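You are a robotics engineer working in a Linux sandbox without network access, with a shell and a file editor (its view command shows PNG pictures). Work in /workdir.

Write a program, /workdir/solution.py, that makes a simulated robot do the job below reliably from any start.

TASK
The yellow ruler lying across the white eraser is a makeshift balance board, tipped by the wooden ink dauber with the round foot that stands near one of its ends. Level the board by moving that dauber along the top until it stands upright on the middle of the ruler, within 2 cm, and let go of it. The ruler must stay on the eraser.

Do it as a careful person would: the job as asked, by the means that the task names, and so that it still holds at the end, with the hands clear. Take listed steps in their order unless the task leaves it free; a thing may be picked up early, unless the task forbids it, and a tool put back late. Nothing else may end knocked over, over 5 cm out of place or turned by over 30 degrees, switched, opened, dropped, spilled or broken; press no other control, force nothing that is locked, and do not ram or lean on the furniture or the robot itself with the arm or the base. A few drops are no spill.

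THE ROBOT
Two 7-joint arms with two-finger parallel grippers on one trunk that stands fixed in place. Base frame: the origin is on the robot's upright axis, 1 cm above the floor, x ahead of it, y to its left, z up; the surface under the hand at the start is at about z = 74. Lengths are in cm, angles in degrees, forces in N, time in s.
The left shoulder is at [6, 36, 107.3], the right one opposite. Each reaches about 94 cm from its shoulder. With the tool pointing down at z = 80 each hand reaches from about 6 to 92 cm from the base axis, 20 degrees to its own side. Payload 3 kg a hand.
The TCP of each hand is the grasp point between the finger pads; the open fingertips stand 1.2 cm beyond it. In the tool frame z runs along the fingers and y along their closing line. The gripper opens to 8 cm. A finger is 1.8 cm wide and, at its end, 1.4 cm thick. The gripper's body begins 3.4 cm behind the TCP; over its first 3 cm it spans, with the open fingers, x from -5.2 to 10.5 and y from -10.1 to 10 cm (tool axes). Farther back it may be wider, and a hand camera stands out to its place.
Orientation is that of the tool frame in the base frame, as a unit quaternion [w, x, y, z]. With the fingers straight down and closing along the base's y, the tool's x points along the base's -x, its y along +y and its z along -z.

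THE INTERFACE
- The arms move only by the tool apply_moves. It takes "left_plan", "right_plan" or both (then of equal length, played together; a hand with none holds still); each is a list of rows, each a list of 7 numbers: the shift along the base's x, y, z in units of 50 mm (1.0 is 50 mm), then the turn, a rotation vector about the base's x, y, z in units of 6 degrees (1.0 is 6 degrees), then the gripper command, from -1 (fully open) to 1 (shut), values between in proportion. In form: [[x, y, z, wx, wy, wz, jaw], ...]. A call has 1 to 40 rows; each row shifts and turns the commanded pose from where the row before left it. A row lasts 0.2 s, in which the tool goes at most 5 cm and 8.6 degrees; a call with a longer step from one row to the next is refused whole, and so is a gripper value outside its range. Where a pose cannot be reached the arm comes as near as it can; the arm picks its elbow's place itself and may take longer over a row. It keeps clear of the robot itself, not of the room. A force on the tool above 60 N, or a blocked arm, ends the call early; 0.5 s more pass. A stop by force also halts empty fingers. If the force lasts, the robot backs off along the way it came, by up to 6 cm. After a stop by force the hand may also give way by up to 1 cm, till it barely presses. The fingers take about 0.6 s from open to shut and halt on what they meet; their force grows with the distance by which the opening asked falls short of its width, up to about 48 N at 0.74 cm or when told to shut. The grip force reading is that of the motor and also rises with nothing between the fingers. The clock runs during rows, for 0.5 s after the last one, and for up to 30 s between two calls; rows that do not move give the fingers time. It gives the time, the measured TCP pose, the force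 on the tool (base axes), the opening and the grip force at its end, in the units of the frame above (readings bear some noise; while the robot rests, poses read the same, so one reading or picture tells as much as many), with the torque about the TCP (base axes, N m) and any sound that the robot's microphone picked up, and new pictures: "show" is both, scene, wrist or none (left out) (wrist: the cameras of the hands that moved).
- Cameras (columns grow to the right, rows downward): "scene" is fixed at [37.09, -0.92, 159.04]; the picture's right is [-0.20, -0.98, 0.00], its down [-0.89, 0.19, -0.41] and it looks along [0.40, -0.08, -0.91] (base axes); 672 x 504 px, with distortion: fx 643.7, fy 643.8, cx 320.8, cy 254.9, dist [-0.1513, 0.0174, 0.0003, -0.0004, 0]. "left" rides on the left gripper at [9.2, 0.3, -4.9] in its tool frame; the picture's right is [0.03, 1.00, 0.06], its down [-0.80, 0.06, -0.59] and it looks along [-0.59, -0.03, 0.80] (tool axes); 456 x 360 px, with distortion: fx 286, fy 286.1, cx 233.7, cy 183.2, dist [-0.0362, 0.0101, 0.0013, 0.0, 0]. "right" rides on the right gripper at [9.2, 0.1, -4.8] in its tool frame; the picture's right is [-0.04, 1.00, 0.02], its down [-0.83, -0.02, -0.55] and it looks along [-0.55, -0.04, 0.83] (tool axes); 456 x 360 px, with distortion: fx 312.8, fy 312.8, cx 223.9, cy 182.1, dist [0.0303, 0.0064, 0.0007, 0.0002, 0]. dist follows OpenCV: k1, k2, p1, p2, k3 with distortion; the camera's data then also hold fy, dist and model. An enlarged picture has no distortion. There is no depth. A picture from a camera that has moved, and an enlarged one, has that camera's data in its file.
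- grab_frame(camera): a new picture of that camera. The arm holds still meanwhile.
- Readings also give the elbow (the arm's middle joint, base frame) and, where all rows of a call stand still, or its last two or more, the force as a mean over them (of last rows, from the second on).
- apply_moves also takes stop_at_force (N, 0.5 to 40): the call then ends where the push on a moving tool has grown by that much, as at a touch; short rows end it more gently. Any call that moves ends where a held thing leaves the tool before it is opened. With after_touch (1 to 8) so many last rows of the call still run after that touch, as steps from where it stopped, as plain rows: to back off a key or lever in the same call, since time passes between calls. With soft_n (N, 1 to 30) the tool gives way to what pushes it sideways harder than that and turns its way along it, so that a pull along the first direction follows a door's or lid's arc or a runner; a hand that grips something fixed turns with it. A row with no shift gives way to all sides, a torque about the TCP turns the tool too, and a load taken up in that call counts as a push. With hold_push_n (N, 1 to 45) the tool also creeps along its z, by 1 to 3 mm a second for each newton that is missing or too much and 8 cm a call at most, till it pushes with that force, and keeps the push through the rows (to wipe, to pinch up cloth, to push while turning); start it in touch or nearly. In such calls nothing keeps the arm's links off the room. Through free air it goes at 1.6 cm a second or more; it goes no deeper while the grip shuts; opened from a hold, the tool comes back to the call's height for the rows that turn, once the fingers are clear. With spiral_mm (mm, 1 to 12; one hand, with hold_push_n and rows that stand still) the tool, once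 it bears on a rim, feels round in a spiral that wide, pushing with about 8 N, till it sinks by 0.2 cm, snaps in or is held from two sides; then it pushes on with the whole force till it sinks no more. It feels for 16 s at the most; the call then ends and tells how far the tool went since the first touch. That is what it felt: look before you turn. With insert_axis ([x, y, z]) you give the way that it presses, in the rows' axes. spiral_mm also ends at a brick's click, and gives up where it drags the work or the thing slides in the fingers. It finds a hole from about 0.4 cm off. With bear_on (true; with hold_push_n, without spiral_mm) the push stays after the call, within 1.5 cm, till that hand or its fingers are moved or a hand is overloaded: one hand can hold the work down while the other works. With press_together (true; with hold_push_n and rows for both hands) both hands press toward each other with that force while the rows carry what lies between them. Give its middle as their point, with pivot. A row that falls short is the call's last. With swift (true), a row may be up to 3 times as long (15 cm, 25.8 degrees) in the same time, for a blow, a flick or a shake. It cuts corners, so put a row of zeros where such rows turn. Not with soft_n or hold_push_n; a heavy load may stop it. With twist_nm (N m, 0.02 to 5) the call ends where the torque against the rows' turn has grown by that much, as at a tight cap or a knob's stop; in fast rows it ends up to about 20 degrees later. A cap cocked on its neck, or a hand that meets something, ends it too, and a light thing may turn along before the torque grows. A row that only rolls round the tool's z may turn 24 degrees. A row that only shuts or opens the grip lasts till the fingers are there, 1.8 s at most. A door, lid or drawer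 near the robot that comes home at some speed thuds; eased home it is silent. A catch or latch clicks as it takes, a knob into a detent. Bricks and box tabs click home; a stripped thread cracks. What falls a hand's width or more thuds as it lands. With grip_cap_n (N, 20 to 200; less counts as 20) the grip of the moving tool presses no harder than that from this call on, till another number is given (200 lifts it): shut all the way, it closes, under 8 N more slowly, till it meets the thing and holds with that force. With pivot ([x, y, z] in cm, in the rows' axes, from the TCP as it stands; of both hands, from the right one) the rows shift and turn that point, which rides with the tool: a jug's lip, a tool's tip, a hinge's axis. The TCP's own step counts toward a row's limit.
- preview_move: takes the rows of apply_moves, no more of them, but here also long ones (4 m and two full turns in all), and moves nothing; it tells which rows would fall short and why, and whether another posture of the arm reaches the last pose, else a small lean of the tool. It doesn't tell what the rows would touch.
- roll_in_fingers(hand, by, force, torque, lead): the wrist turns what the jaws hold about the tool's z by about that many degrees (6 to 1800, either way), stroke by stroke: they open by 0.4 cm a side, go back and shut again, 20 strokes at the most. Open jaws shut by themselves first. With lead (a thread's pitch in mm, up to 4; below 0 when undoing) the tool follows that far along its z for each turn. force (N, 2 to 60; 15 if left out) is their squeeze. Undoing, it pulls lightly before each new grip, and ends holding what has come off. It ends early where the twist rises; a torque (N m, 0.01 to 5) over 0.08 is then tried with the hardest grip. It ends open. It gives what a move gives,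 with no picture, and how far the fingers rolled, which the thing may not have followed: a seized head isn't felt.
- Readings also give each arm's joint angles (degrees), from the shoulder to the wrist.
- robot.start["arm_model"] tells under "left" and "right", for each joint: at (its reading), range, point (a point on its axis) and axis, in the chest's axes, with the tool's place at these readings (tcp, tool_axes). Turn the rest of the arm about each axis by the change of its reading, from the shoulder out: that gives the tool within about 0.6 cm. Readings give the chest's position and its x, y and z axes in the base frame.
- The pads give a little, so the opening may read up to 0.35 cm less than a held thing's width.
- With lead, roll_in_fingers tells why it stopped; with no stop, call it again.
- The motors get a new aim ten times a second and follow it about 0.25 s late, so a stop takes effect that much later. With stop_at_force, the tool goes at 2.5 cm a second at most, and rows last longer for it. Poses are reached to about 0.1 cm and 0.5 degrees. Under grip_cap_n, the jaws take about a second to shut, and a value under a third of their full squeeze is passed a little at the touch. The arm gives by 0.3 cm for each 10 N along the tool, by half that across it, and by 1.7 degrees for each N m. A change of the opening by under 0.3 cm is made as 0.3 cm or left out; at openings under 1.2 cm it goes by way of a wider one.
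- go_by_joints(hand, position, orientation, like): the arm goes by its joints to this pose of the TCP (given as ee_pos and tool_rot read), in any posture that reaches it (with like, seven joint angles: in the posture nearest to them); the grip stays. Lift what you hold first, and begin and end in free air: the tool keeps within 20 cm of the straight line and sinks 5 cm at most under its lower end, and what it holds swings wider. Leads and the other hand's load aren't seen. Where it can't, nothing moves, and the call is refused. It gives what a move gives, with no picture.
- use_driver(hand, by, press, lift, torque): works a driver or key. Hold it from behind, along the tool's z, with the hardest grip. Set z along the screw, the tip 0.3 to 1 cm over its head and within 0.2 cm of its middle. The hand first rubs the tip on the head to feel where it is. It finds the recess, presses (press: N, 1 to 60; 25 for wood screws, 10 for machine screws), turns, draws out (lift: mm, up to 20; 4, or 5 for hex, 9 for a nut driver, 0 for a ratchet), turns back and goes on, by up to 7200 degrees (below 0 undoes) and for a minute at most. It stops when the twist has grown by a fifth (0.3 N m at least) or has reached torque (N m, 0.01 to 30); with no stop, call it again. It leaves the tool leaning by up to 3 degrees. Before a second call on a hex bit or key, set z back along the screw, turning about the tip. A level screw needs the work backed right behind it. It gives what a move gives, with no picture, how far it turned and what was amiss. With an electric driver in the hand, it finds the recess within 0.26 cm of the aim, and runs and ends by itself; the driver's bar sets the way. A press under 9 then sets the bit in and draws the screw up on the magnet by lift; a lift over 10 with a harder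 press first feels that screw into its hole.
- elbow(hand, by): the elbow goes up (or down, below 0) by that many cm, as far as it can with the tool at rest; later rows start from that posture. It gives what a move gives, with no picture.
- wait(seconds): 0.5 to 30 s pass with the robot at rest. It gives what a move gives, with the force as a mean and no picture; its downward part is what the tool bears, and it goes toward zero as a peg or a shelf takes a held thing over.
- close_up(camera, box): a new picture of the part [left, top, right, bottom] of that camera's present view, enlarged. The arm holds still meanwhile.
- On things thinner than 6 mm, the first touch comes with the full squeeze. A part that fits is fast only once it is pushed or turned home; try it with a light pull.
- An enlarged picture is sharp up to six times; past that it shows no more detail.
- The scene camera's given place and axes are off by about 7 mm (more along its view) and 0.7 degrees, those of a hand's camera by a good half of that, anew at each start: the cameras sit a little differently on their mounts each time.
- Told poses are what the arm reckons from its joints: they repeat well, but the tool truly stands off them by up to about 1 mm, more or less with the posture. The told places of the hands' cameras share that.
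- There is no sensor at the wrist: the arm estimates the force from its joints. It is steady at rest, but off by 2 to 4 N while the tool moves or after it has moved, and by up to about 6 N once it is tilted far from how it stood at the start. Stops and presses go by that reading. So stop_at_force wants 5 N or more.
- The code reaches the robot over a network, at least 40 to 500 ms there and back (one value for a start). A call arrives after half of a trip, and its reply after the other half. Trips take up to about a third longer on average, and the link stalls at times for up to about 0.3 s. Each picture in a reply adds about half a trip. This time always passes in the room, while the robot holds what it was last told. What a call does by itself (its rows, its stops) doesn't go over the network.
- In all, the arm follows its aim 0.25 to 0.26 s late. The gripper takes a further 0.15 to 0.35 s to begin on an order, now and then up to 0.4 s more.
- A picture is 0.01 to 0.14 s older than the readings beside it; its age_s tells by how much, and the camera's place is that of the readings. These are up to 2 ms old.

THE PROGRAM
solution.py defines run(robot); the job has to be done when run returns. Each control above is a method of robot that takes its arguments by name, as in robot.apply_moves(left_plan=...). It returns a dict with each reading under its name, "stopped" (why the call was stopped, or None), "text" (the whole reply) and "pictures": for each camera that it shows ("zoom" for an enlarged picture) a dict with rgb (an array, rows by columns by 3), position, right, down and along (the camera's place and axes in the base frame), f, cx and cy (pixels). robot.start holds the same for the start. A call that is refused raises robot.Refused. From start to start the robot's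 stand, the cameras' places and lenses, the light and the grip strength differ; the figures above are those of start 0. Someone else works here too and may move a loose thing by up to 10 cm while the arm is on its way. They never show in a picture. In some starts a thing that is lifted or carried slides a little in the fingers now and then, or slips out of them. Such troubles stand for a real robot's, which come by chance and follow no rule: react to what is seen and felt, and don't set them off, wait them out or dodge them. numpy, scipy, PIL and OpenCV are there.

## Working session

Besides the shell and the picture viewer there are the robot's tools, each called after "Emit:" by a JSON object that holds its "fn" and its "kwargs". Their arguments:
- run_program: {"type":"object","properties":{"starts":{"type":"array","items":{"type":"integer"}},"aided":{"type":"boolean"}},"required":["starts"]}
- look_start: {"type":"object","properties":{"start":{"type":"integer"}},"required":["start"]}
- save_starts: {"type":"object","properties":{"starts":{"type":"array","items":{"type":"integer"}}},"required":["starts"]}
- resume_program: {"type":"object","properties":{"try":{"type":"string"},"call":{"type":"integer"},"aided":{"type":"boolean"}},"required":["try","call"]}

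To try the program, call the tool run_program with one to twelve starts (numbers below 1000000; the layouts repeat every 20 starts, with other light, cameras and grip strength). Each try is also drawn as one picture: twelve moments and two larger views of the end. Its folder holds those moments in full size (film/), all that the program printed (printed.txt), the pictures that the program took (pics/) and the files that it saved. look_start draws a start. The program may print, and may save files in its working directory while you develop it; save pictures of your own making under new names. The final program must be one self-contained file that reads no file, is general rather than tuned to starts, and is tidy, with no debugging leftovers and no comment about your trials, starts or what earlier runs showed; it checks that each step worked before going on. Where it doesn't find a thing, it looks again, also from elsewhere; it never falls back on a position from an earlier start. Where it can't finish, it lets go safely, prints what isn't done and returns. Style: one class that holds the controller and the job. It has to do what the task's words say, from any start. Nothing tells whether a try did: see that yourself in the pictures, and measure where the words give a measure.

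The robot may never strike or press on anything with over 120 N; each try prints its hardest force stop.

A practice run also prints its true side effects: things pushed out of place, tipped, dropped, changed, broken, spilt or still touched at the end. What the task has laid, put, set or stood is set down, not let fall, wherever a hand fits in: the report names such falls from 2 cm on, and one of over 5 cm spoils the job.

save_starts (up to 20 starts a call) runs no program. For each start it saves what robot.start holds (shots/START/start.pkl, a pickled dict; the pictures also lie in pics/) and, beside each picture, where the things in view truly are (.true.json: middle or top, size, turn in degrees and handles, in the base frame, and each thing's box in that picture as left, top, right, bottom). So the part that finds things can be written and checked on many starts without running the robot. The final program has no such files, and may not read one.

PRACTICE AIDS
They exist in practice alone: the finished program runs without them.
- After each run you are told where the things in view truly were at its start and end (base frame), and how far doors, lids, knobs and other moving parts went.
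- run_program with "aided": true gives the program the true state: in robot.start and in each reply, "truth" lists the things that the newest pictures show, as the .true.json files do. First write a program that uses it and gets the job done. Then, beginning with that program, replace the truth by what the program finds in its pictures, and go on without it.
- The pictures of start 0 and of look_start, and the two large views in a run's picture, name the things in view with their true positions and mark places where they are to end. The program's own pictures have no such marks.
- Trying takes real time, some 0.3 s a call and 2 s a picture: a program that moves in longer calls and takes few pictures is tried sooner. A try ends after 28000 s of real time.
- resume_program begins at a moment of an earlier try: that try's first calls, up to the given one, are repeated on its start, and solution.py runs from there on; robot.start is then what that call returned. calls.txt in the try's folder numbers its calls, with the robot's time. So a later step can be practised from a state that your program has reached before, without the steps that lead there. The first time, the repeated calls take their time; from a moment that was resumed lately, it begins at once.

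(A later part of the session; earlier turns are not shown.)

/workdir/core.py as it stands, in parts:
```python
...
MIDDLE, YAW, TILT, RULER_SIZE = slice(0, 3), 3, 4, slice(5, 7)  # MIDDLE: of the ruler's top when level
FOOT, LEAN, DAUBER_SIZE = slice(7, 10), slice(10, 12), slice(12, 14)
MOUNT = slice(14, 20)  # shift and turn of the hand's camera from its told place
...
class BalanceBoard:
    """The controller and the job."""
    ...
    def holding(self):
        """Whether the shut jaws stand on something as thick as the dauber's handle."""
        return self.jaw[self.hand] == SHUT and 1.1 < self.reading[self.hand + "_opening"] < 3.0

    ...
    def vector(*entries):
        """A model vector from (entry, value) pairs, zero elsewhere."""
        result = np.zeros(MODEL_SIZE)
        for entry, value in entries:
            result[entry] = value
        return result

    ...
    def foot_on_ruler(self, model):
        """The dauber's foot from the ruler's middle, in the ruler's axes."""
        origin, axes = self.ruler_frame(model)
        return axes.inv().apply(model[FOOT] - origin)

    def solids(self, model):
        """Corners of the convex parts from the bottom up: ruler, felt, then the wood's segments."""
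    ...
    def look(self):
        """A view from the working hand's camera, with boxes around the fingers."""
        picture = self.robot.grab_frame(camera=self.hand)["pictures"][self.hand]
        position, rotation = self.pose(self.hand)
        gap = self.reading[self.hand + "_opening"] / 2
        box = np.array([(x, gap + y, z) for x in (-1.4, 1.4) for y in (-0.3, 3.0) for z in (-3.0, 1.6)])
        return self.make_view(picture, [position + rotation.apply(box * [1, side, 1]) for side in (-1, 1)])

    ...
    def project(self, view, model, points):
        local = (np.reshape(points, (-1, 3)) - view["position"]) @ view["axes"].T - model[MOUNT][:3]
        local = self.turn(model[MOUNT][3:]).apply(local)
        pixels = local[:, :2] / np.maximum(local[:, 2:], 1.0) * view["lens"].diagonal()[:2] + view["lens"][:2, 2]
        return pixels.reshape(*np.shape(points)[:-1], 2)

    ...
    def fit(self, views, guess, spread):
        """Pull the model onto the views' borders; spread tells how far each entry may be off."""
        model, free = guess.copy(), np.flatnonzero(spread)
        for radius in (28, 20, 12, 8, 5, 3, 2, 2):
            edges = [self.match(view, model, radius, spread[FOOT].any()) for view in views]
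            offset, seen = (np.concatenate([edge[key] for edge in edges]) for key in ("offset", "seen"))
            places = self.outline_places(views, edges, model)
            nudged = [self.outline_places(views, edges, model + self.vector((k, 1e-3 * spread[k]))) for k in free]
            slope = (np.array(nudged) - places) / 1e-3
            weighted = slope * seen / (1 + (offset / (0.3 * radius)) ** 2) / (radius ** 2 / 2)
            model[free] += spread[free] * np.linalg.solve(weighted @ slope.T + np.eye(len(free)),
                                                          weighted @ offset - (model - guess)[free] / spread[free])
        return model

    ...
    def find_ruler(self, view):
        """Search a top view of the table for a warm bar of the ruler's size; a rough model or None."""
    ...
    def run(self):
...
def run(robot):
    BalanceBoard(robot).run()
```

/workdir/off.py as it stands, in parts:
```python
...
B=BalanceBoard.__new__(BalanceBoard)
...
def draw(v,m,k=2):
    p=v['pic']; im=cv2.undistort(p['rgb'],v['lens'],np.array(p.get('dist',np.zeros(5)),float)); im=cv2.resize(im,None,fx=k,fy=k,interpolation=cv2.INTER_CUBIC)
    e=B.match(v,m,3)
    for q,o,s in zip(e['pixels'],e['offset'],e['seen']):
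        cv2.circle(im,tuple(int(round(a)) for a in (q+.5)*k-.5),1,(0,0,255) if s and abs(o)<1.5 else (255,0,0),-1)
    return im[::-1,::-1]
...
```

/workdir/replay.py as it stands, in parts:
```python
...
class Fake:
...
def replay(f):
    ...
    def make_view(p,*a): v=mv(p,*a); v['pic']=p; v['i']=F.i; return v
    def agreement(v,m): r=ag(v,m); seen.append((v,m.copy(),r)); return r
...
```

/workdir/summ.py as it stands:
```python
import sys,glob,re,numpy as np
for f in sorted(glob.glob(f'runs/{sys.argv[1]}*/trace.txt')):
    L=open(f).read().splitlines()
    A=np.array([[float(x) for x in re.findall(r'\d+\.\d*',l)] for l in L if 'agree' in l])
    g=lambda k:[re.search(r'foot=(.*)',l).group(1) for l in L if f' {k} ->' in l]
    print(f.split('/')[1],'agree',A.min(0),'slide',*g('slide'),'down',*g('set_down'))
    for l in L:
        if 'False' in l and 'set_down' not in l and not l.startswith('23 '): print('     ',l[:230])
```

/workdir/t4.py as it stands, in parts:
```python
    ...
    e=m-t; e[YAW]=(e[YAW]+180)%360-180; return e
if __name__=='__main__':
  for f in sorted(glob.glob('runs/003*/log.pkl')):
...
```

```bash
cd /workdir && python3 summ.py 011; echo; cut -c1-210 runs/011_start8650/trace.txt | head -40
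```

```text
011_start10856 agree [0.99 0.99] slide [0.05 0.07 0.24] lean=[ 0.1 -0. ] down [ 0.03  0.02 -0.03] lean=[ 0.1 -0.1]
011_start11958 agree [0.99 0.83] slide [-0.05  0.16  0.19] lean=[0.1 0.4] down [-0.04  0.09 -0.18] lean=[ 0.3 -0.2]
011_start13059 agree [0.99 0.93] slide [-0.09  0.01  0.19] lean=[0.1 0.1] down [-0.08 -0.03 -0.05] lean=[0.  0.1]
011_start14167 agree [1.   0.99] slide [-0.   -0.08  0.17] lean=[-0.   0.1] down [-0.01 -0.15  0.01] lean=[-0.1  0.1]
011_start2040 agree [1.   0.98] slide [0.03 0.04 0.07] lean=[-0.1  0. ] down [0.04 0.01 0.05] lean=[-0.1  0. ]
011_start3141 agree [0.99 0.98] slide [-0.08 -0.07  0.17] lean=[-0.1 -0.1] down [-0.05 -0.11 -0.06] lean=[-0.1 -0.2]
011_start4242 agree [1.   0.98] slide [-0.01  0.08  0.14] lean=[ 0.  -0.1] down [-0.03  0.02 -0.02] lean=[-0.  -0.2]
011_start5343 agree [1.   0.99] slide [ 0.01 -0.09  0.01] lean=[-0.4  0.2] down [ 0.02 -0.13 -0.04] lean=[-0.5  0.1]
011_start6446 agree [1. 1.] slide [-0.17  0.15  0.16] lean=[-0.1 -0.1] down [-0.18  0.12 -0.09] lean=[-0.2 -0.1]
011_start7549 agree [0.99 0.97] slide [-0.06 -0.04  0.2 ] lean=[-0.1  0.1] down [-0.06 -0.06 -0.07] lean=[-0.1 -0.1]
011_start8650 agree [0.99 0.98] slide [0.02 0.05 0.25] lean=[0.3 0.1] down [0.05 0.01 0.02] lean=[ 0.2 -0. ]
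011_start9753 agree [1.   0.92] slide [-0.11  0.07  0.11] lean=[0.1 0.1] down [-0.09  0.03 -0.04] lean=[ 0. -0.]

   agree [1.   0.98]
8 t=16.2 overview -> True right stop=None op=8.0 F=[0.5, -0.2, 0.6]
   agree [1.   0.99]
   agree [1.   0.99]
   agree [1. 1.]
12 t=22.7 refine -> True right stop=None op=8.0 F=[0.4, 0.5, -0.6] mid=[69.7  -1.42 76.88] tilt=-3.9 foot=[-12.62  -0.02  -0.04] lean=[ 4.4 -0.4]
   agree [1.   0.99]
   agree [1.   0.98]
   agree [1. 1.]
   agree [1. 1.]
14 t=25.8 refine -> True right stop=None op=8.0 F=[0.0, 0.3, -0.6] mid=[69.67 -1.45 76.99] tilt=-4.0 foot=[-12.58  -0.03  -0.04] lean=[ 4.3 -0.4]
   agree [1.   0.99]
   agree [1.   0.98]
   agree [1. 1.]
   agree [1. 1.]
   agree [1. 1.]
16 t=29.6 refine -> True right stop=None op=8.0 F=[-0.8, -0.4, 0.2] mid=[69.63 -1.45 76.84] tilt=-4.1 foot=[-12.6   -0.02  -0.02] lean=[ 4.2 -0.4]
   agree [0.99 0.99]
19 t=36.1 track -> True right stop=None op=2.26 F=[-0.6, -0.1, -0.5] mid=[69.62 -1.44 76.84] tilt=-3.9 foot=[-12.62  -0.03  -0.03] lean=[ 3.6 -0.2]
19 t=36.1 grasp -> True right stop=None op=2.26 F=[-0.6, -0.1, -0.5] mid=[69.62 -1.44 76.84] tilt=-3.9 foot=[-12.62  -0.03  -0.03] lean=[ 3.6 -0.2]
   agree [0.99 0.99]
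21 t=39.9 track -> True right stop=None op=2.26 F=[-0.1, -1.4, 0.1] mid=[69.6  -1.41 76.84] tilt=-2.5 foot=[-9.42  0.05 -0.01] lean=[2.8 0. ]
   agree [1.   0.99]
23 t=43.7 track -> True right stop=None op=2.26 F=[0.5, -0.5, -0.7] mid=[69.64 -1.41 76.84] tilt=-0.6 foot=[-6.28  0.    0.03] lean=[ 2.2 -0. ]
   agree [1.   0.99]
25 t=47.5 track -> True right stop=None op=2.24 F=[-0.2, 0.0, -0.5] mid=[69.66 -1.41 76.84] tilt=0.3 foot=[-3.08  0.03  0.2 ] lean=[0.3 0.1]
   agree [1.   0.99]
27 t=51.1 track -> True right stop=None op=2.24 F=[0.4, 0.0, 0.1] mid=[69.67 -1.41 76.84] tilt=0.3 foot=[0.02 0.05 0.25] lean=[0.3 0.1]
27 t=51.1 slide -> True right stop=None op=2.24 F=[0.4, 0.0, 0.1] mid=[69.67 -1.41 76.84] tilt=0.3 foot=[0.02 0.05 0.25] lean=[0.3 0.1]
   agree [1.   0.99]
29 t=53.8 track -> True right stop=None op=2.26 F=[0.8, 0.6, 2.5] mid=[69.68 -1.41 76.84] tilt=-0.2 foot=[0.05 0.01 0.02] lean=[ 0.2 -0. ]
29 t=53.8 set_down -> False right stop=None op=2.26 F=[0.8, 0.6, 2.5] mid=[69.68 -1.41 76.84] tilt=-0.2 foot=[0.05 0.01 0.02] lean=[ 0.2 -0. ]
   agree [1. 1.]
35 t=64.0 overview -> True right stop=None op=7.96 F=[0.1, 0.7, 1.4] mid=[69.68 -1.41 76.84] tilt=-0.2 foot=[0.05 0.01 0.02] lean=[ 0.2 -0. ]
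   agree [1. 1.]
   agree [1.   0.99]
   agree [1. 1.]
39 t=70.7 refine -> True right stop=None op=7.96 F=[-1.4, 0.2, -0.6] mid=[69.53 -1.46 76.97] tilt=0.1 foot=[ 0.07 -0.1  -0.09] lean=[-0.1 -0. ]
```

```bash
cd /workdir && head -10 runs/011_start8650/calls.txt | cut -c1-160; ls runs/011_start8650/pics | head -20; cat replay.py; cat off.py; cut -c1-210 runs/011_start11958/trace.txt | tail -32
```

```text
1 2.9 s apply_moves
2 5.0 s apply_moves
3 5.3 s grab_frame
4 8.8 s apply_moves
5 9.2 s grab_frame
6 12.7 s apply_moves
7 16.2 s apply_moves
8 16.6 s grab_frame
9 19.3 s apply_moves
10 19.7 s grab_frame
000_left.json
000_left.png
000_right.json
000_right.png
000_scene.json
000_scene.png
003_scene.json
003_scene.png
005_left.json
005_left.png
009_right.json
009_right.png
012_right.json
012_right.png
014_right.json
014_right.png
017_right.json
017_right.png
019_right.json
019_right.png
from off import *
class Fake:
    class Refused(Exception): pass
    def __init__(s,f): s.L=pickle.load(open(f,'rb')); s.start=s.L[0][2]; s.i=0
    def __getattr__(s,n):
        def c(**k):
            s.i+=1; assert s.L[s.i][0]==n,(s.i,n,s.L[s.i][0]); return s.L[s.i][2]
        return c
def replay(f):
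    F=Fake(f); J=BalanceBoard(F); seen=[]; mv=J.make_view; ag=J.agreement
    def make_view(p,*a): v=mv(p,*a); v['pic']=p; v['i']=F.i; return v
    def agreement(v,m): r=ag(v,m); seen.append((v,m.copy(),r)); return r
    J.make_view=make_view; J.agreement=agreement
    try: J.run()
    except (AssertionError,IndexError) as e: print('diverged',e)
    return J,seen
import pickle,glob,numpy as np,cv2,time,sys
import core; from core import *
np.set_printoptions(suppress=True,precision=2,linewidth=220,floatmode='fixed',sign=' ')
B=BalanceBoard.__new__(BalanceBoard)
def rot(q): return Rotation.from_quat([q[1],q[2],q[3],q[0]])
def view(o):
    h=[k for k in o['pictures'] if k!='scene'][0]; p=o['pictures'][h]
    F=[]
    if h!='zoom':
        P=np.array(o[h+'_ee_pos']);R=rot(o[h+'_tool_rot']);g=o[h+'_opening']/2
        F=[P+R.apply([(x,s*(g+y),z) for x in(-1.4,1.4) for y in(-.3,3) for z in(-3,1.6)]) for s in(-1,1)]
    v=B.make_view(p,F); v['pic']=p; return v
def truth(o):
    t=o['truth']; t=t if isinstance(t,list) else t['things']; T={a['name']:a for a in t}
    r,d=T['ruler'],T['ink dauber']; m=np.zeros(MODEL_SIZE)
    m[YAW]=r['yaw']; m[TILT]=np.degrees((r['foot_top_z'][1]-r['foot_top_z'][0]-.3)/31.2)
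    m[MIDDLE]=r['centre']; m[2]=(sum(r['foot_top_z'])+r['centre'][2])/3+.15-1.05*np.radians(m[TILT])
    y=np.radians(r['yaw']); m[LEAN]=np.array([-np.sin(y),np.cos(y)])*(4.3 if d['tilt']==4 else 0)
    c=np.array(d['centre']); c[2]=(c[2]+sum(d['foot_top_z']))/3
    m[FOOT]=c-B.dauber_turn(m).apply(UP)*3.25
    return m
def draw(v,m,k=2):
    p=v['pic']; im=cv2.undistort(p['rgb'],v['lens'],np.array(p.get('dist',np.zeros(5)),float)); im=cv2.resize(im,None,fx=k,fy=k,interpolation=cv2.INTER_CUBIC)
    e=B.match(v,m,3)
    for q,o,s in zip(e['pixels'],e['offset'],e['seen']):
        cv2.circle(im,tuple(int(round(a)) for a in (q+.5)*k-.5),1,(0,0,255) if s and abs(o)<1.5 else (255,0,0),-1)
    return im[::-1,::-1]
FULL=B.vector((MIDDLE,2),(YAW,5),(TILT,4),(RULER_SIZE,.04),(FOOT,2),(LEAN,5),(DAUBER_SIZE,.04),(MOUNT,.35))
   agree [1. 1.]
   agree [1.   0.99]
   agree [1. 1.]
   agree [1. 1.]
9 t=14.1 refine -> True right stop=None op=8.01 F=[-0.2, -0.3, -0.3] mid=[71.99  5.15 75.44] tilt=-4.0 foot=[-12.95  -0.06  -0.04] lean=[ 4.1 -0.1]
   agree [1. 1.]
   agree [1.   0.99]
   agree [1. 1.]
   agree [1. 1.]
   agree [0.99 0.89]
11 t=17.9 refine -> True right stop=None op=8.01 F=[-0.7, -1.4, -0.5] mid=[71.97  5.15 75.42] tilt=-4.0 foot=[-12.96  -0.07  -0.05] lean=[ 4.1 -0.1]
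   agree [0.99 0.85]
14 t=24.1 track -> True right stop=None op=2.26 F=[0.0, 0.1, -0.1] mid=[71.96  5.19 75.42] tilt=-4.0 foot=[-12.94  -0.35  -0.25] lean=[ 3.5 -0.2]
14 t=24.1 grasp -> True right stop=None op=2.26 F=[0.0, 0.1, -0.1] mid=[71.96  5.19 75.42] tilt=-4.0 foot=[-12.94  -0.35  -0.25] lean=[ 3.5 -0.2]
   agree [1.   0.84]
16 t=27.7 track -> True right stop=None op=2.26 F=[-0.4, -1.6, 1.0] mid=[71.93  5.21 75.42] tilt=-1.5 foot=[-9.85  0.09 -0.25] lean=[3.  1.1]
   agree [1.   0.84]
18 t=31.1 track -> True right stop=None op=2.24 F=[-0.3, -1.4, -0.8] mid=[71.96  5.23 75.42] tilt=0.0 foot=[-6.85  0.11 -0.23] lean=[ 0.6 -0.3]
   agree [1.   0.84]
20 t=34.5 track -> True right stop=None op=2.24 F=[0.1, -3.8, -2.5] mid=[71.98  5.23 75.42] tilt=0.3 foot=[-3.69  0.19  0.02] lean=[0.1 0.6]
   agree [1.   0.83]
22 t=37.9 track -> True right stop=None op=2.24 F=[0.8, -2.8, 0.9] mid=[72.    5.24 75.42] tilt=0.3 foot=[-0.05  0.16  0.19] lean=[0.1 0.4]
22 t=37.9 slide -> True right stop=None op=2.24 F=[0.8, -2.8, 0.9] mid=[72.    5.24 75.42] tilt=0.3 foot=[-0.05  0.16  0.19] lean=[0.1 0.4]
   agree [1.   0.87]
24 t=40.3 track -> True right stop=None op=2.24 F=[1.7, -1.4, 1.4] mid=[72.    5.24 75.42] tilt=0.3 foot=[-0.04  0.09 -0.18] lean=[ 0.3 -0.2]
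24 t=40.3 set_down -> False right stop=None op=2.24 F=[1.7, -1.4, 1.4] mid=[72.    5.24 75.42] tilt=0.3 foot=[-0.04  0.09 -0.18] lean=[ 0.3 -0.2]
   agree [1.   0.99]
30 t=49.4 overview -> True right stop=None op=8.01 F=[0.9, -1.2, -1.5] mid=[72.    5.24 75.42] tilt=0.3 foot=[-0.04  0.09 -0.18] lean=[ 0.3 -0.2]
   agree [1.   0.99]
   agree [1. 1.]
   agree [1. 1.]
34 t=55.3 refine -> True right stop=None op=8.01 F=[-1.4, 0.0, 0.4] mid=[71.91  5.11 75.5 ] tilt=0.0 foot=[ 0.05  0.24 -0.07] lean=[-0.1 -0.3]
```

```bash
cd /workdir && cat > t5.py <<'EOF'
from replay import *
from PIL import Image
J,seen=replay('runs/011_start11958/log.pkl')
tr=[(v,m) for v,m,r in seen if v['i'] in (11,14,22)]
ims=[draw(v,m,2)[100:620,250:680] for v,m in tr]
raw=[cv2.resize(v['pic']['rgb'],None,fx=2,fy=2,interpolation=cv2.INTER_CUBIC)[::-1,::-1][100:620,250:680] for v,m in tr]
Image.fromarray(np.vstack([np.hstack(ims),np.hstack(raw)])).save('pics/chk_11958.png')
L=pickle.load(open('runs/011_start8650/log.pkl','rb'))
ims=[]
for o in (L[0][2],L[3][2]):
    p=o['pictures']['scene']; v=B.make_view(p)
    ims.append(np.vstack([p['rgb'],np.dstack([v['warm']*255]*3).astype(np.uint8)]))
    print(B.find_ruler(v))
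Image.fromarray(np.hstack(ims)).save('pics/chk_8650.png')
EOF
python3 t5.py
```

```text
Done: the dauber stands 0.2 cm from the middle and the ruler is level within 0.0 degrees.
None
None
```

View /workdir/pics/chk_8650.png

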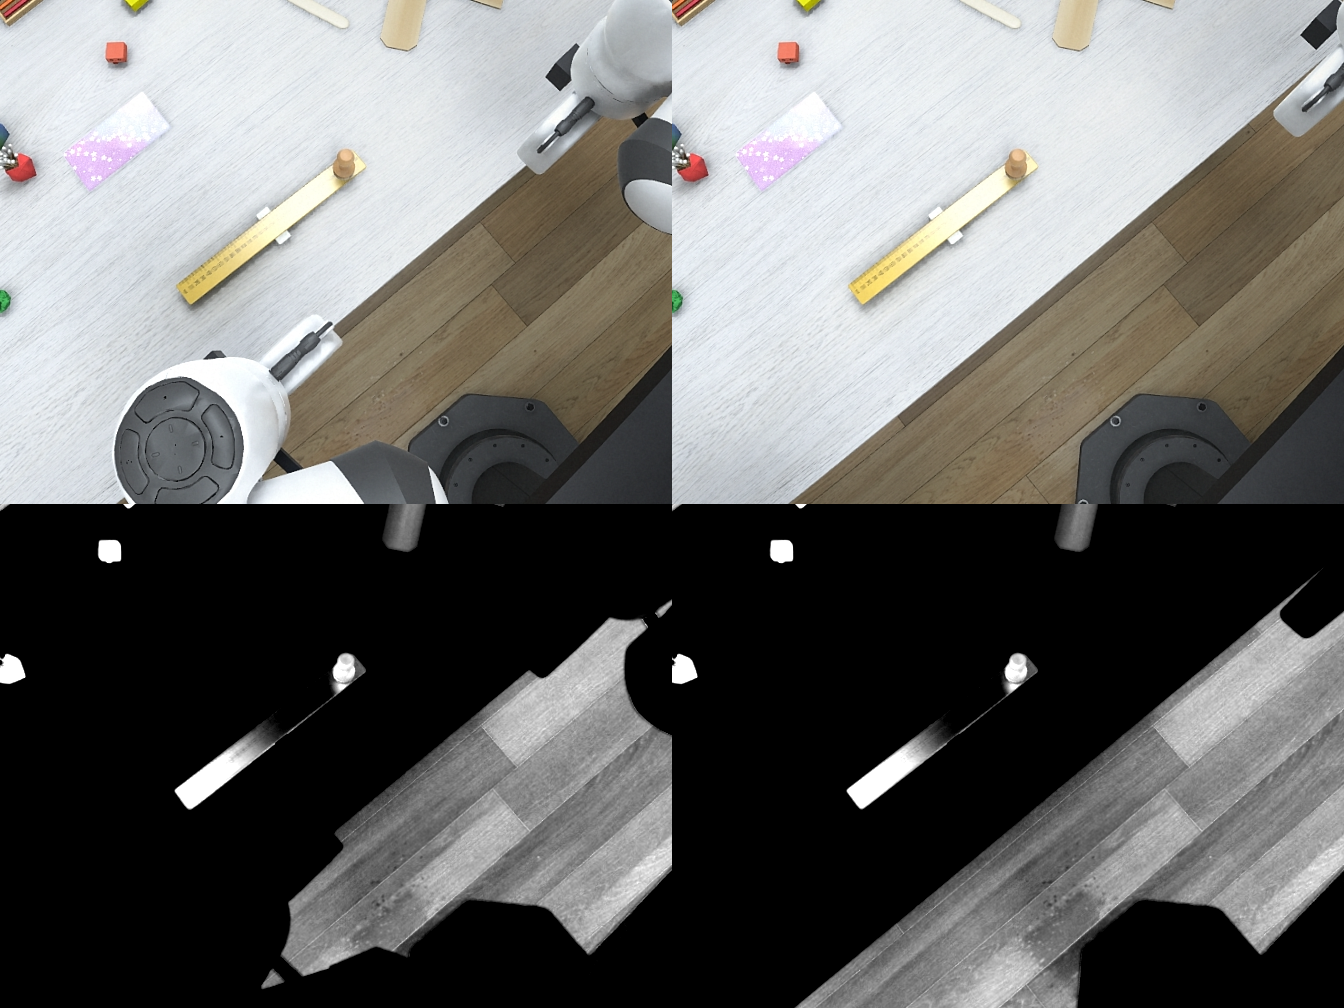

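View /workdir/pics/chk_11958.png

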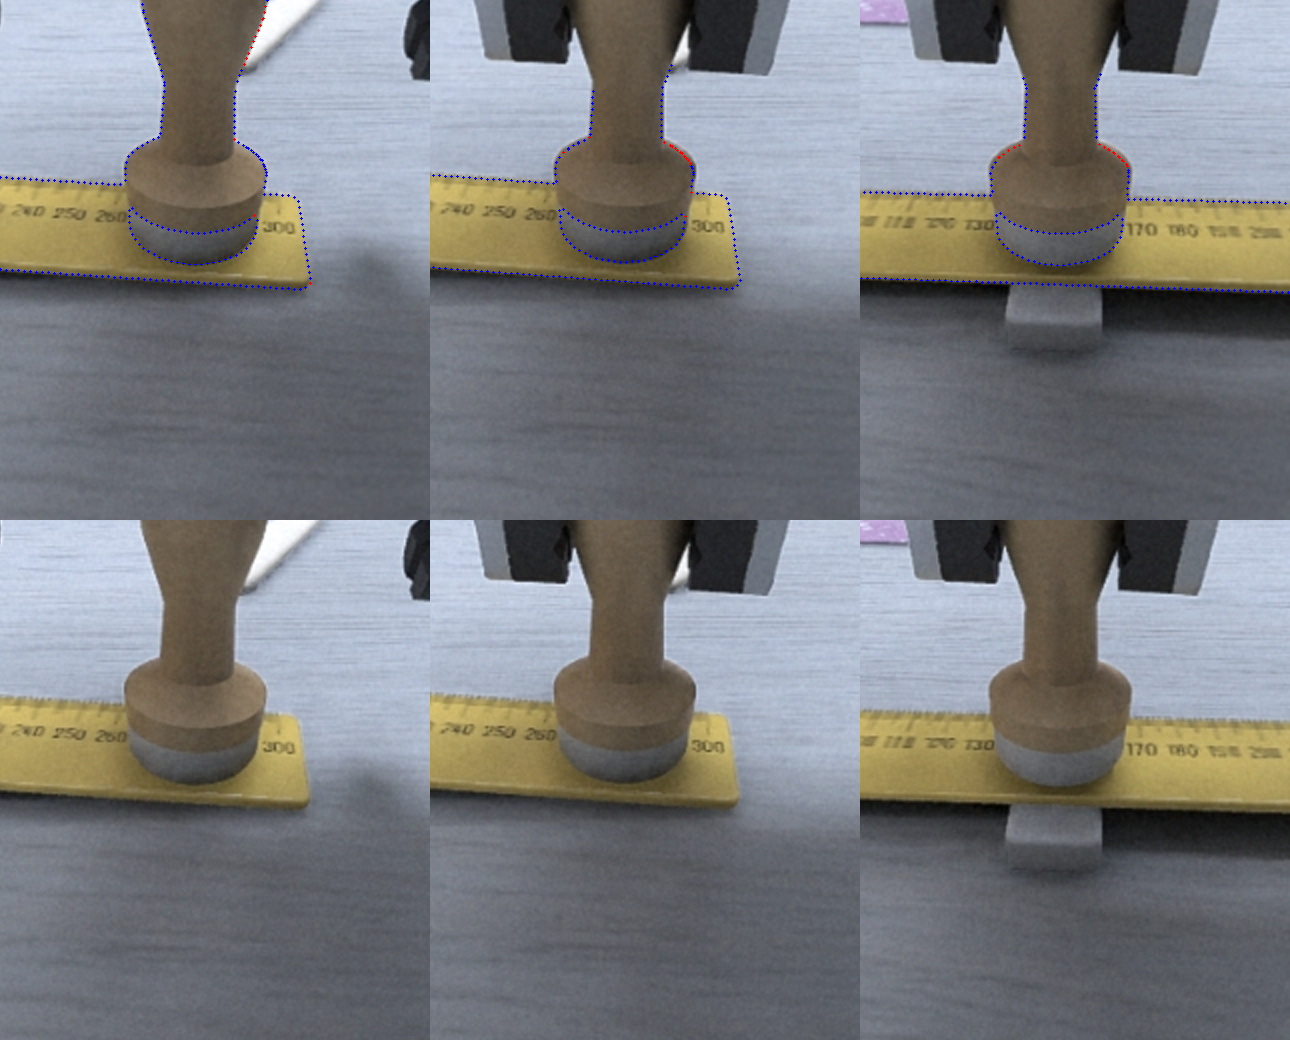

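```bash
cd /workdir && cat > t6.py <<'EOF'
from replay import *
from PIL import Image
J,seen=replay('runs/011_start11958/log.pkl')
m0=[m for v,m,r in seen if v['i']==11][-1]
v=[v for v,m,r in seen if v['i']==14][-1]
print('guess',B.foot_on_ruler(m0),B.agreement(v,m0))
spread=B.vector((MIDDLE, [0.05, 0.05, 0]), (YAW, 0.1), (TILT, 3), (FOOT, 0.6), (LEAN, 8))
mt=B.match
def match(view,model,radius,wd=True):
    e=mt(view,model,radius,wd); d=e['dauber']
    print(radius,B.foot_on_ruler(model),model[LEAN],d.sum(),e['seen'][d].mean().round(2),np.abs(e['offset'][d]).mean().round(2))
    return e
B.match=match
m=B.fit([v],m0,spread)
t=v['tint']; t=np.clip((t+.2)/1.0,0,1)
im=np.hstack([v['warm'],t])[::-1,::-1]
Image.fromarray(cv2.resize((im*255).astype(np.uint8),None,fx=1.5,fy=1.5)).save('pics/chk_w.png')
EOF
python3 t6.py
```

```text
Done: the dauber stands 0.2 cm from the middle and the ruler is level within 0.0 degrees.
guess [-12.96  -0.07  -0.05] [np.float64(0.9942196531791907), np.float64(0.9292035398230089)]
28 [-12.96  -0.07  -0.05] [ 4.14 -0.08] 113 1.0 3.05
20 [-12.92  -0.17  -0.07] [ 3.41 -0.35] 117 0.98 0.72
12 [-12.92  -0.23  -0.11] [ 3.11  0.43] 123 1.0 0.57
8 [-12.92  -0.34  -0.19] [ 2.98  0.10] 126 1.0 0.5
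5 [-12.92  -0.40  -0.23] [ 3.13 -0.23] 125 0.99 0.47
3 [-12.93  -0.43  -0.25] [ 3.13 -0.46] 125 0.95 0.91
2 [-12.94  -0.38  -0.25] [ 3.32 -0.75] 127 0.96 0.82
2 [-12.94  -0.36  -0.25] [ 3.48 -0.49] 127 0.96 0.83
```

View /workdir/pics/chk_w.png

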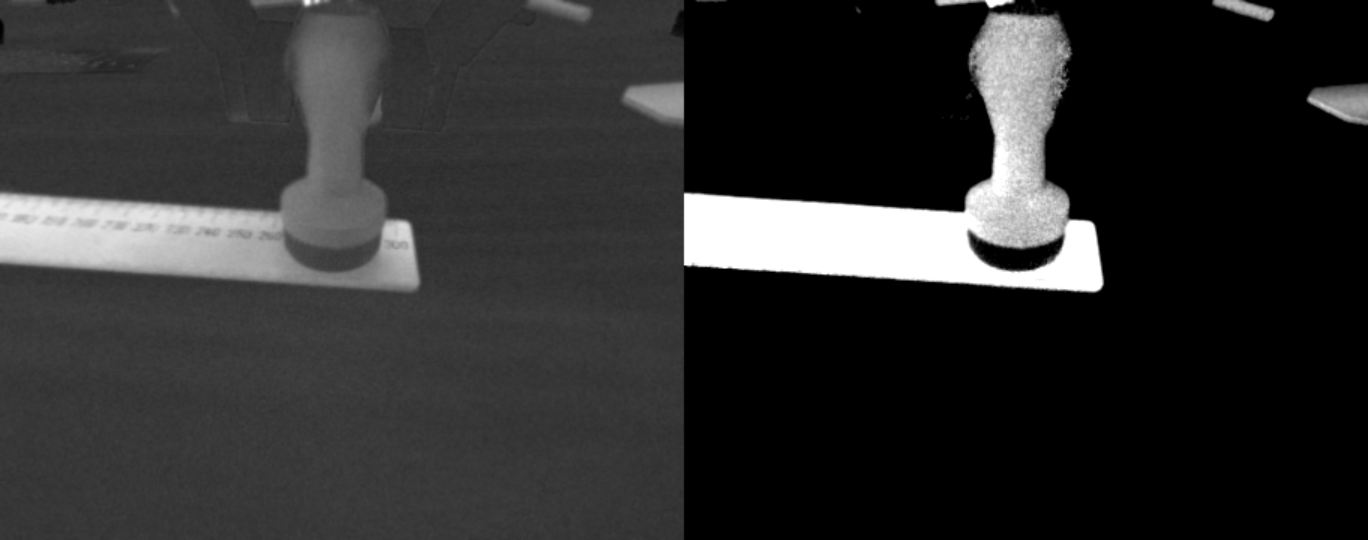

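```bash
cd /workdir && cat > t7.py <<'EOF'
from replay import *
import io,contextlib
from multiprocessing import Pool
def chroma(v):
    p=v['pic']; rgb=cv2.undistort(p['rgb'],v['lens'],np.array(p.get('dist',np.zeros(5)),float)).astype(np.float32)
    rgb/=np.maximum(np.median(rgb[rgb[...,2]>=np.median(rgb[...,2])],axis=0),1)
    return (rgb[...,0]-rgb[...,2])/(rgb[...,0]+rgb[...,2]+.15)
def mask(v,m,ks):
    M=np.zeros(v['warm'].shape,np.uint8); S=B.solids(m)
    for k in ks: cv2.fillConvexPoly(M,cv2.convexHull(B.project(v,m,S[k]).astype(np.int32)),1)
    return M
def one(f):
    with contextlib.redirect_stdout(io.StringIO()): J,seen=replay(f)
    last={}
    for v,m,r in seen: last[v['i']]=(v,m)
    W=[];F=[];R=[];T=[]
    for v,m in last.values():
        c=chroma(v); k=np.ones((3,3),np.uint8)
        w=mask(v,m,range(2,8)); fe=mask(v,m,[1])&(1-w); r=mask(v,m,[0])&(1-w)&(1-fe)
        al=w|fe|r; t=cv2.dilate(al,k,iterations=25)&(1-cv2.dilate(al,k,iterations=4))
        W.append(np.median(c[cv2.erode(w,k,iterations=2)>0])); R.append(np.percentile(c[cv2.erode(r,k,iterations=2)>0],10)); T.append(np.percentile(c[t>0],95))
        fe=cv2.erode(fe,k,iterations=2)
        if fe.sum()>10: F.append(np.median(c[fe>0]))
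    return f.split('/')[1],min(W),max(W),min(R),max(F),max(T)
if __name__=='__main__':
    fs=sorted(sum((glob.glob(f'runs/{p}*/log.pkl') for p in sys.argv[1:]),[]))
    for r in Pool().map(one,fs): print(r[0],'wood %.2f-%.2f ruler10%% %.2f felt %.2f table95%% %.2f'%r[1:])
EOF
nproc; time python3 t7.py 006 007 011
```

```text
2
006_start20 wood 0.21-0.25 ruler10% 0.33 felt 0.13 table95% 0.07
006_start24 wood 0.22-0.24 ruler10% 0.28 felt 0.11 table95% 0.05
006_start28 wood 0.20-0.25 ruler10% 0.22 felt 0.11 table95% 0.04
006_start29 wood 0.25-0.28 ruler10% 0.35 felt 0.12 table95% 0.07
006_start30 wood 0.25-0.29 ruler10% 0.42 felt 0.13 table95% 0.06
006_start31 wood 0.27-0.32 ruler10% 0.46 felt 0.12 table95% 0.08
006_start32 wood 0.24-0.27 ruler10% 0.39 felt 0.14 table95% 0.06
006_start34 wood 0.26-0.30 ruler10% 0.33 felt 0.11 table95% 0.05
006_start35 wood 0.22-0.25 ruler10% 0.28 felt 0.10 table95% 0.05
006_start36 wood 0.22-0.25 ruler10% 0.32 felt 0.13 table95% 0.06
006_start37 wood 0.24-0.27 ruler10% 0.37 felt 0.13 table95% 0.07
006_start39 wood 0.23-0.28 ruler10% 0.28 felt 0.15 table95% 0.09
007_start1029 wood 0.25-0.30 ruler10% 0.42 felt 0.19 table95% 0.10
007_start105 wood 0.24-0.28 ruler10% 0.33 felt 0.15 table95% 0.06
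007_start1133 wood 0.23-0.25 ruler10% 0.28 felt 0.09 table95% 0.07
007_start1230 wood 0.17-0.21 ruler10% 0.32 felt 0.10 table95% 0.05
007_start207 wood 0.22-0.25 ruler10% 0.44 felt 0.13 table95% 0.03
007_start308 wood 0.25-0.27 ruler10% 0.43 felt 0.12 table95% 0.05
007_start411 wood 0.24-0.27 ruler10% 0.27 felt 0.12 table95% 0.07
007_start514 wood 0.23-0.25 ruler10% 0.25 felt 0.11 table95% 0.06
007_start615 wood 0.27-0.30 ruler10% 0.45 felt 0.14 table95% 0.08
007_start717 wood 0.29-0.32 ruler10% 0.38 felt 0.15 table95% 0.06
007_start820 wood 0.27-0.30 ruler10% 0.31 felt 0.18 table95% 0.06
007_start922 wood 0.21-0.25 ruler10% 0.30 felt 0.10 table95% 0.07
011_start10856 wood 0.23-0.25 ruler10% 0.31 felt 0.11 table95% 0.05
011_start11958 wood 0.20-0.22 ruler10% 0.30 felt 0.08 table95% 0.07
011_start13059 wood 0.27-0.29 ruler10% 0.31 felt 0.12 table95% 0.06
011_start14167 wood 0.24-0.27 ruler10% 0.34 felt 0.13 table95% 0.06
011_start2040 wood 0.18-0.20 ruler10% 0.32 felt 0.11 table95% 0.05
011_start3141 wood 0.23-0.25 ruler10% 0.31 felt 0.12 table95% 0.07
011_start4242 wood 0.19-0.22 ruler10% 0.34 felt 0.11 table95% 0.06
011_start5343 wood 0.26-0.28 ruler10% 0.32 felt 0.13 table95% 0.05
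011_start6446 wood 0.20-0.23 ruler10% 0.37 felt 0.09 table95% 0.06
011_start7549 wood 0.23-0.26 ruler10% 0.31 felt 0.10 table95% 0.14
011_start8650 wood 0.22-0.24 ruler10% 0.31 felt 0.12 table95% 0.03
011_start9753 wood 0.18-0.20 ruler10% 0.36 felt 0.09 table95% 0.08
real	0m56.113s
user	1m42.963s
sys	0m0.953s
```

```bash
cd /workdir && cat > t8.py <<'EOF'
"""Replay logs with altered saturation; report outcome, least agreement and the foot's height once gripped."""
from replay import *
import io,contextlib
from multiprocessing import Pool
def one(a):
    f,sat=a
    F=Fake(f)
    for _,_,o in F.L:
        for k,p in o.get('pictures',{}).items():
            if k=='scene': continue
            rgb=p['rgb'].astype(np.float32); t=np.median(rgb[rgb[...,2]>=np.median(rgb[...,2])],axis=0)
            n=rgb/t; g=n.mean(2,keepdims=True); p['rgb']=np.clip((g+sat*(n-g))*t,0,255).astype(np.uint8)
    J=BalanceBoard(F); A=[]; Z=[]; ag=J.agreement; tr=J.track
    def agreement(v,m): r=ag(v,m); A.append(r); return r
    def track(): r=tr(); Z.append(J.foot_on_ruler(J.model)); return r
    J.agreement=agreement; J.track=track
    mv=J.move
    def move(*p,**k): mv(*p,**k); return not J.reading['stopped']
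    J.move=move
    s=io.StringIO()
    with contextlib.redirect_stdout(s):
        try: J.run()
        except (AssertionError,IndexError) as e: print('diverged',e)
    return f.split('/')[1],sat,np.min(A,0) if A else None,Z[0] if Z else None,Z[-1] if Z else None,s.getvalue().strip()[:45]
if __name__=='__main__':
    jobs=[]
    for a in sys.argv[1:]:
        p,_,s=a.partition(':')
        for f in sorted(glob.glob(f'runs/{p}/log.pkl')): jobs+=[(f,float(x)) for x in (s or '1').split(',')]
    R=Pool().map(one,jobs,1)
    if len(R)>24:
        ok=[r for r in R if r[5].startswith('Done')]
        print(len(ok),'of',len(R),'least agreement',np.min([r[2] for r in ok],0))
        for k in (3,4):
            Z=np.array([r[k] for r in ok])[:,1:]; print('mean',Z.mean(0),'sd',Z.std(0),'min',Z.min(0),'max',Z.max(0))
        R=[r for r in R if not r[5].startswith('Done')]
    for r in R: print(*r)
EOF
time python3 t8.py 007_start1230:0.85,0.7,0.6 011_start2040:0.85,0.7,0.6 011_start9753:0.85,0.7,0.6 011_start11958:1,0.85,0.7 007_start1029:1.2,1.4,1.6 007_start820:1.2,1.4,1.6
```

```text
007_start1230 0.85 [ 1.00  0.97] [-12.58  -0.09  -0.02] [ 0.02 -0.12 -0.04] Done: the dauber stands 0.1 cm from the middl
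007_start1230 0.7 [ 1.00  0.97] [-12.58  -0.09  -0.02] [ 0.02 -0.12 -0.04] Done: the dauber stands 0.1 cm from the middl
007_start1230 0.6 [ 1.00  0.90] [-12.57  -0.09  -0.02] [ 0.02 -0.12 -0.04] Done: the dauber stands 0.1 cm from the middl
011_start2040 0.85 [ 1.00  0.98] [-13.34  -0.07  -0.00] [ 0.05  0.01  0.04] Done: the dauber stands 0.2 cm from the middl
011_start2040 0.7 [ 1.00  0.97] [-13.34  -0.06   0.00] [ 0.04  0.01  0.05] Done: the dauber stands 0.2 cm from the middl
011_start2040 0.6 [ 1.00  0.94] [-13.34  -0.06   0.01] [ 0.04  0.01  0.05] Done: the dauber stands 0.2 cm from the middl
011_start9753 0.85 [ 1.00  0.91] [-12.53   0.07  -0.05] [-0.09  0.04 -0.04] Done: the dauber stands 0.2 cm from the middl
011_start9753 0.7 [ 1.00  0.88] [-12.53   0.08  -0.04] [-0.09  0.03 -0.04] Done: the dauber stands 0.2 cm from the middl
011_start9753 0.6 [ 1.00  0.84] [-12.54   0.06  -0.06] [-0.10  0.03 -0.04] Done: the dauber stands 0.2 cm from the middl
011_start11958 1.0 [ 0.99  0.80] [-12.93  -0.35  -0.26] [-0.04  0.09 -0.19] Done: the dauber stands 0.2 cm from the middl
011_start11958 0.85 [ 0.99  0.78] [-12.94  -0.33  -0.26] [-0.04  0.09 -0.20] Done: the dauber stands 0.3 cm from the middl
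011_start11958 0.7 [ 0.99  0.75] [-12.94  -0.31  -0.27] [-0.03  0.12 -0.19] Done: the dauber stands 0.3 cm from the middl
007_start1029 1.2 [ 0.99  0.84] [-12.98  -0.35  -0.21] [ 0.08 -0.52 -0.23] The dauber did not get to the middle; looking
007_start1029 1.4 [ 0.99  0.91] [-12.98  -0.01  -0.00] [ 0.07 -0.09  0.02] Done: the dauber stands 0.2 cm from the middl
007_start1029 1.6 [ 0.99  0.91] [-12.99   0.00   0.00] [ 0.08 -0.09  0.02] Done: the dauber stands 0.2 cm from the middl
007_start820 1.2 [ 0.99  0.99] [-12.12  -0.01   0.02] [-0.01 -0.11  0.03] Done: the dauber stands 0.2 cm from the middl
007_start820 1.4 [ 0.99  0.99] [-12.12  -0.01   0.02] [-0.01 -0.11  0.03] Done: the dauber stands 0.2 cm from the middl
007_start820 1.6 [ 0.99  0.99] [-12.12  -0.01   0.03] [-0.00 -0.11  0.02] Done: the dauber stands 0.2 cm from the middl
real	0m26.059s
user	0m50.211s
sys	0m0.395s
```

```bash
cd /workdir && cat > t6.py <<'EOF'
from replay import *
import inspect,textwrap
J,seen=replay('runs/011_start11958/log.pkl')
m0=[m for v,m,r in seen if v['i']==11][-1]
v,m1=[(v,m) for v,m,r in seen if v['i']==14][-1]
spread=B.vector((MIDDLE, [0.05, 0.05, 0]), (YAW, 0.1), (TILT, 3), (FOOT, 0.6), (LEAN, 8))
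src=textwrap.dedent(inspect.getsource(BalanceBoard.fit))
for radii in ['(28, 20, 12, 8, 5, 3, 2, 2)','(28, 20, 12, 8, 5, 3, 3, 3, 2, 2, 2)','(28, 20, 12, 8, 5, 3, 3, 3, 3,3,3,3,3,2, 2, 2)','(5,3,3,2,2)','(3,3,2,2)']:
    ns=dict(vars(core)); exec(src.replace('(28, 20, 12, 8, 5, 3, 2, 2)',radii),ns)
    m=ns['fit'](B,[v],m0,spread); e=B.match(v,m,3); d=e['dauber']
    print(radii,B.foot_on_ruler(m),m[LEAN],np.abs(e['offset'][d]).mean(),B.agreement(v,m))
    if len(radii) in (27,9): print(e['offset'][d].round(1).tolist())
print(m0[DAUBER_SIZE],m0[RULER_SIZE],m0[MOUNT])
EOF
python3 t6.py
```

```text
Done: the dauber stands 0.2 cm from the middle and the ruler is level within 0.0 degrees.
(28, 20, 12, 8, 5, 3, 2, 2) [-12.94  -0.35  -0.25] [ 3.54 -0.29] 0.8527722110325441 [np.float64(0.9942528735632183), np.float64(0.8412698412698413)]
[-1.7, -1.4, -1.2, -1.0, -0.4, -0.2, -0.7, -0.5, -0.5, -0.4, -0.5, -0.5, -0.5, -0.5, -0.6, -0.8, -0.6, -0.6, -0.4, -0.5, -0.5, -0.3, -0.3, -0.1, 0.1, 0.2, -0.0, -0.7, -0.6, -0.3, -0.9, 0.6, 1.1, 1.2, 1.6, 1.1, 1.2, 1.3, 2.5, 2.1, 2.1, 2.5, 2.1, 1.0, 0.8, 0.8, 1.3, -0.2, -0.1, -0.1, -0.0, 0.2, -0.6, -0.1, -0.7, -0.3, 0.1, -0.3, -0.7, -0.5, -0.7, -0.8, -0.4, -0.5, -0.6, -0.1, -0.1, -0.2, -0.3, 1.3, 1.0, 0.6, 1.1, 1.2, 1.6, 1.2, 1.2, 1.3, 1.4, 2.0, 2.6, 2.5, 2.4, 2.2, 2.1, 2.2, 2.1, 1.0, 0.8, 0.3, -0.1, 0.7, 0.2, 0.7, -0.1, 0.7, 0.2, 0.2, -0.3, -0.3, 0.0, 0.4, 0.7, 0.3, -0.4, 0.8, -0.1, 0.6, 0.9, -0.3, -0.5, -0.4, -1.0, -1.5, -1.5, -1.9, -2.1, -1.7, -2.0, -1.3, -0.5, 0.2, -1.6, -1.0, 1.2, 0.7]
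(28, 20, 12, 8, 5, 3, 3, 3, 2, 2, 2) [-12.93  -0.34  -0.24] [ 3.62 -0.40] 0.8656037948634151 [np.float64(0.9942528735632183), np.float64(0.84)]
(28, 20, 12, 8, 5, 3, 3, 3, 3,3,3,3,3,2, 2, 2) [-12.94  -0.32  -0.20] [ 3.62 -1.42] 0.8692212324174311 [np.float64(0.9942528735632183), np.float64(0.8671875)]
(5,3,3,2,2) [-12.97  -0.07  -0.02] [ 3.18 -0.60] 0.4042851401832351 [np.float64(1.0), np.float64(0.9553571428571429)]
(3,3,2,2) [-12.97  -0.07  -0.01] [ 3.35 -0.59] 0.35209815980147474 [np.float64(1.0), np.float64(0.972972972972973)]
[-0.5, -0.1, -0.1, 0.0, 0.5, 0.9, 0.3, 0.1, -0.0, -0.0, -0.1, -0.3, -0.2, -0.4, -0.4, -0.4, -0.7, -0.2, -0.5, -0.4, -0.3, -0.4, -0.3, -0.1, 0.1, 0.4, 0.5, 0.1, -0.2, -0.1, -0.1, -0.2, 0.1, 0.1, 0.3, -0.2, -0.3, -0.3, 0.2, 0.1, 0.1, 0.2, 0.2, -0.7, -0.6, -0.8, 0.1, -1.1, -1.2, -0.1, 0.2, -0.4, -0.2, -0.0, 0.3, 0.1, -0.8, 0.2, 0.1, -0.2, -0.6, -0.2, -0.4, -0.5, -0.3, 0.3, -0.1, -0.3, 0.2, -0.2, 0.5, -0.1, -0.2, 0.1, 0.1, 0.3, -0.4, -0.3, -0.3, -0.2, 0.4, 0.4, 0.6, 0.1, 0.3, 0.6, 0.0, 0.1, -0.7, 0.1, -0.1, -0.1, -0.2, -0.7, 0.2, 0.5, -0.1, -0.3, 0.4, -0.8, -1.3, -0.9, -1.0, -0.6, -0.2, -0.7, 1.2, 0.1, 0.6, 1.2, 1.1]
[-0.01 -0.01] [-0.00 -0.00] [ 0.39 -0.32 -0.50  0.28 -0.03  0.30]
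```

```bash
cd /workdir && echo before && python3 t8.py '006*' '007*' '011*' && python3 - <<'EOF'
s=open('core.py').read()
old='''        """A view from the working hand's camera, with boxes around the fingers."""
'''
new='''        """A view from the working hand's camera, with boxes around the fingers and the knob they hold."""
'''
assert old in s; s=s.replace(old,new)
old='''        box = np.array([(x, gap + y, z) for x in (-1.4, 1.4) for y in (-0.3, 3.0) for z in (-3.0, 1.6)])
'''
new='''        inner = 0.0 if self.holding() else gap - 0.3
        box = np.array([(x, y, z) for x in (-1.4, 1.4) for y in (inner, gap + 3.0) for z in (-3.0, 1.6)])
'''
assert old in s; s=s.replace(old,new)
open('core.py','w').write(s)
EOF
echo after; python3 t8.py '006*' '007*' '011*'; echo altered; python3 t8.py '006*:0.75,1.25' '007*:0.75,1.2' '011*:0.75,1.25'
```

```text
before
36 of 36 least agreement [ 0.99  0.80]
mean [-0.06 -0.03] sd [ 0.07  0.05] min [-0.35 -0.26] max [ 0.08  0.08]
mean [-0.05 -0.02] sd [ 0.08  0.05] min [-0.21 -0.19] max [ 0.14  0.12]
after
35 of 36 least agreement [ 0.99  0.95]
mean [-0.05 -0.02] sd [ 0.05  0.03] min [-0.18 -0.09] max [ 0.07  0.09]
mean [-0.06 -0.01] sd [ 0.08  0.04] min [-0.21 -0.09] max [ 0.15  0.12]
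011_start11958 1.0 [ 0.99  0.89] [-12.97  -0.06  -0.01] [-0.06  0.37  0.06] The dauber did not get to the middle; looking
altered
70 of 72 least agreement [ 0.97  0.73]
mean [-0.05 -0.02] sd [ 0.05  0.03] min [-0.18 -0.09] max [ 0.07  0.09]
mean [-0.05 -0.01] sd [ 0.08  0.05] min [-0.21 -0.10] max [ 0.16  0.13]
011_start11958 0.75 [ 0.99  0.88] [-12.97  -0.06  -0.01] [-0.06  0.38  0.06] The dauber did not get to the middle; looking
011_start11958 1.25 [ 0.99  0.90] [-12.97  -0.06  -0.01] [-0.06  0.36  0.06] The dauber did not get to the middle; looking
```

```bash
cd /workdir && cp core.py solution.py && (python3 -m pyflakes solution.py 2>&1 | head -3); awk 'length>120' solution.py | wc -l; grep -nE 'open\(|pickle|truth|imwrite|\.save\(' solution.py; grep -n 'print(' solution.py; python3 - <<'EOF'
import ast,re
s=open('/workdir/solution.py').read(); t=ast.parse(s)
names=[n.name for n in ast.walk(t) if isinstance(n,ast.FunctionDef)]+[x.id for n in t.body if isinstance(n,ast.Assign) for g in n.targets for x in ast.walk(g) if isinstance(x,ast.Name)]
print('unused:',[n for n in names if len(re.findall(r'\b'+n+r'\b',s))<2])
EOF
```

```text
python3.13: No module named pyflakes
0
567:                print("The dauber did not get to the middle; looking again.")
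583:            print("Not done: " + "; ".join(faults) + ".")
585:            print(f"Done: the dauber stands {np.hypot(*self.foot_on_ruler(self.model)[:2]):.1f} cm from the middle "
unused: ['__init__']
```

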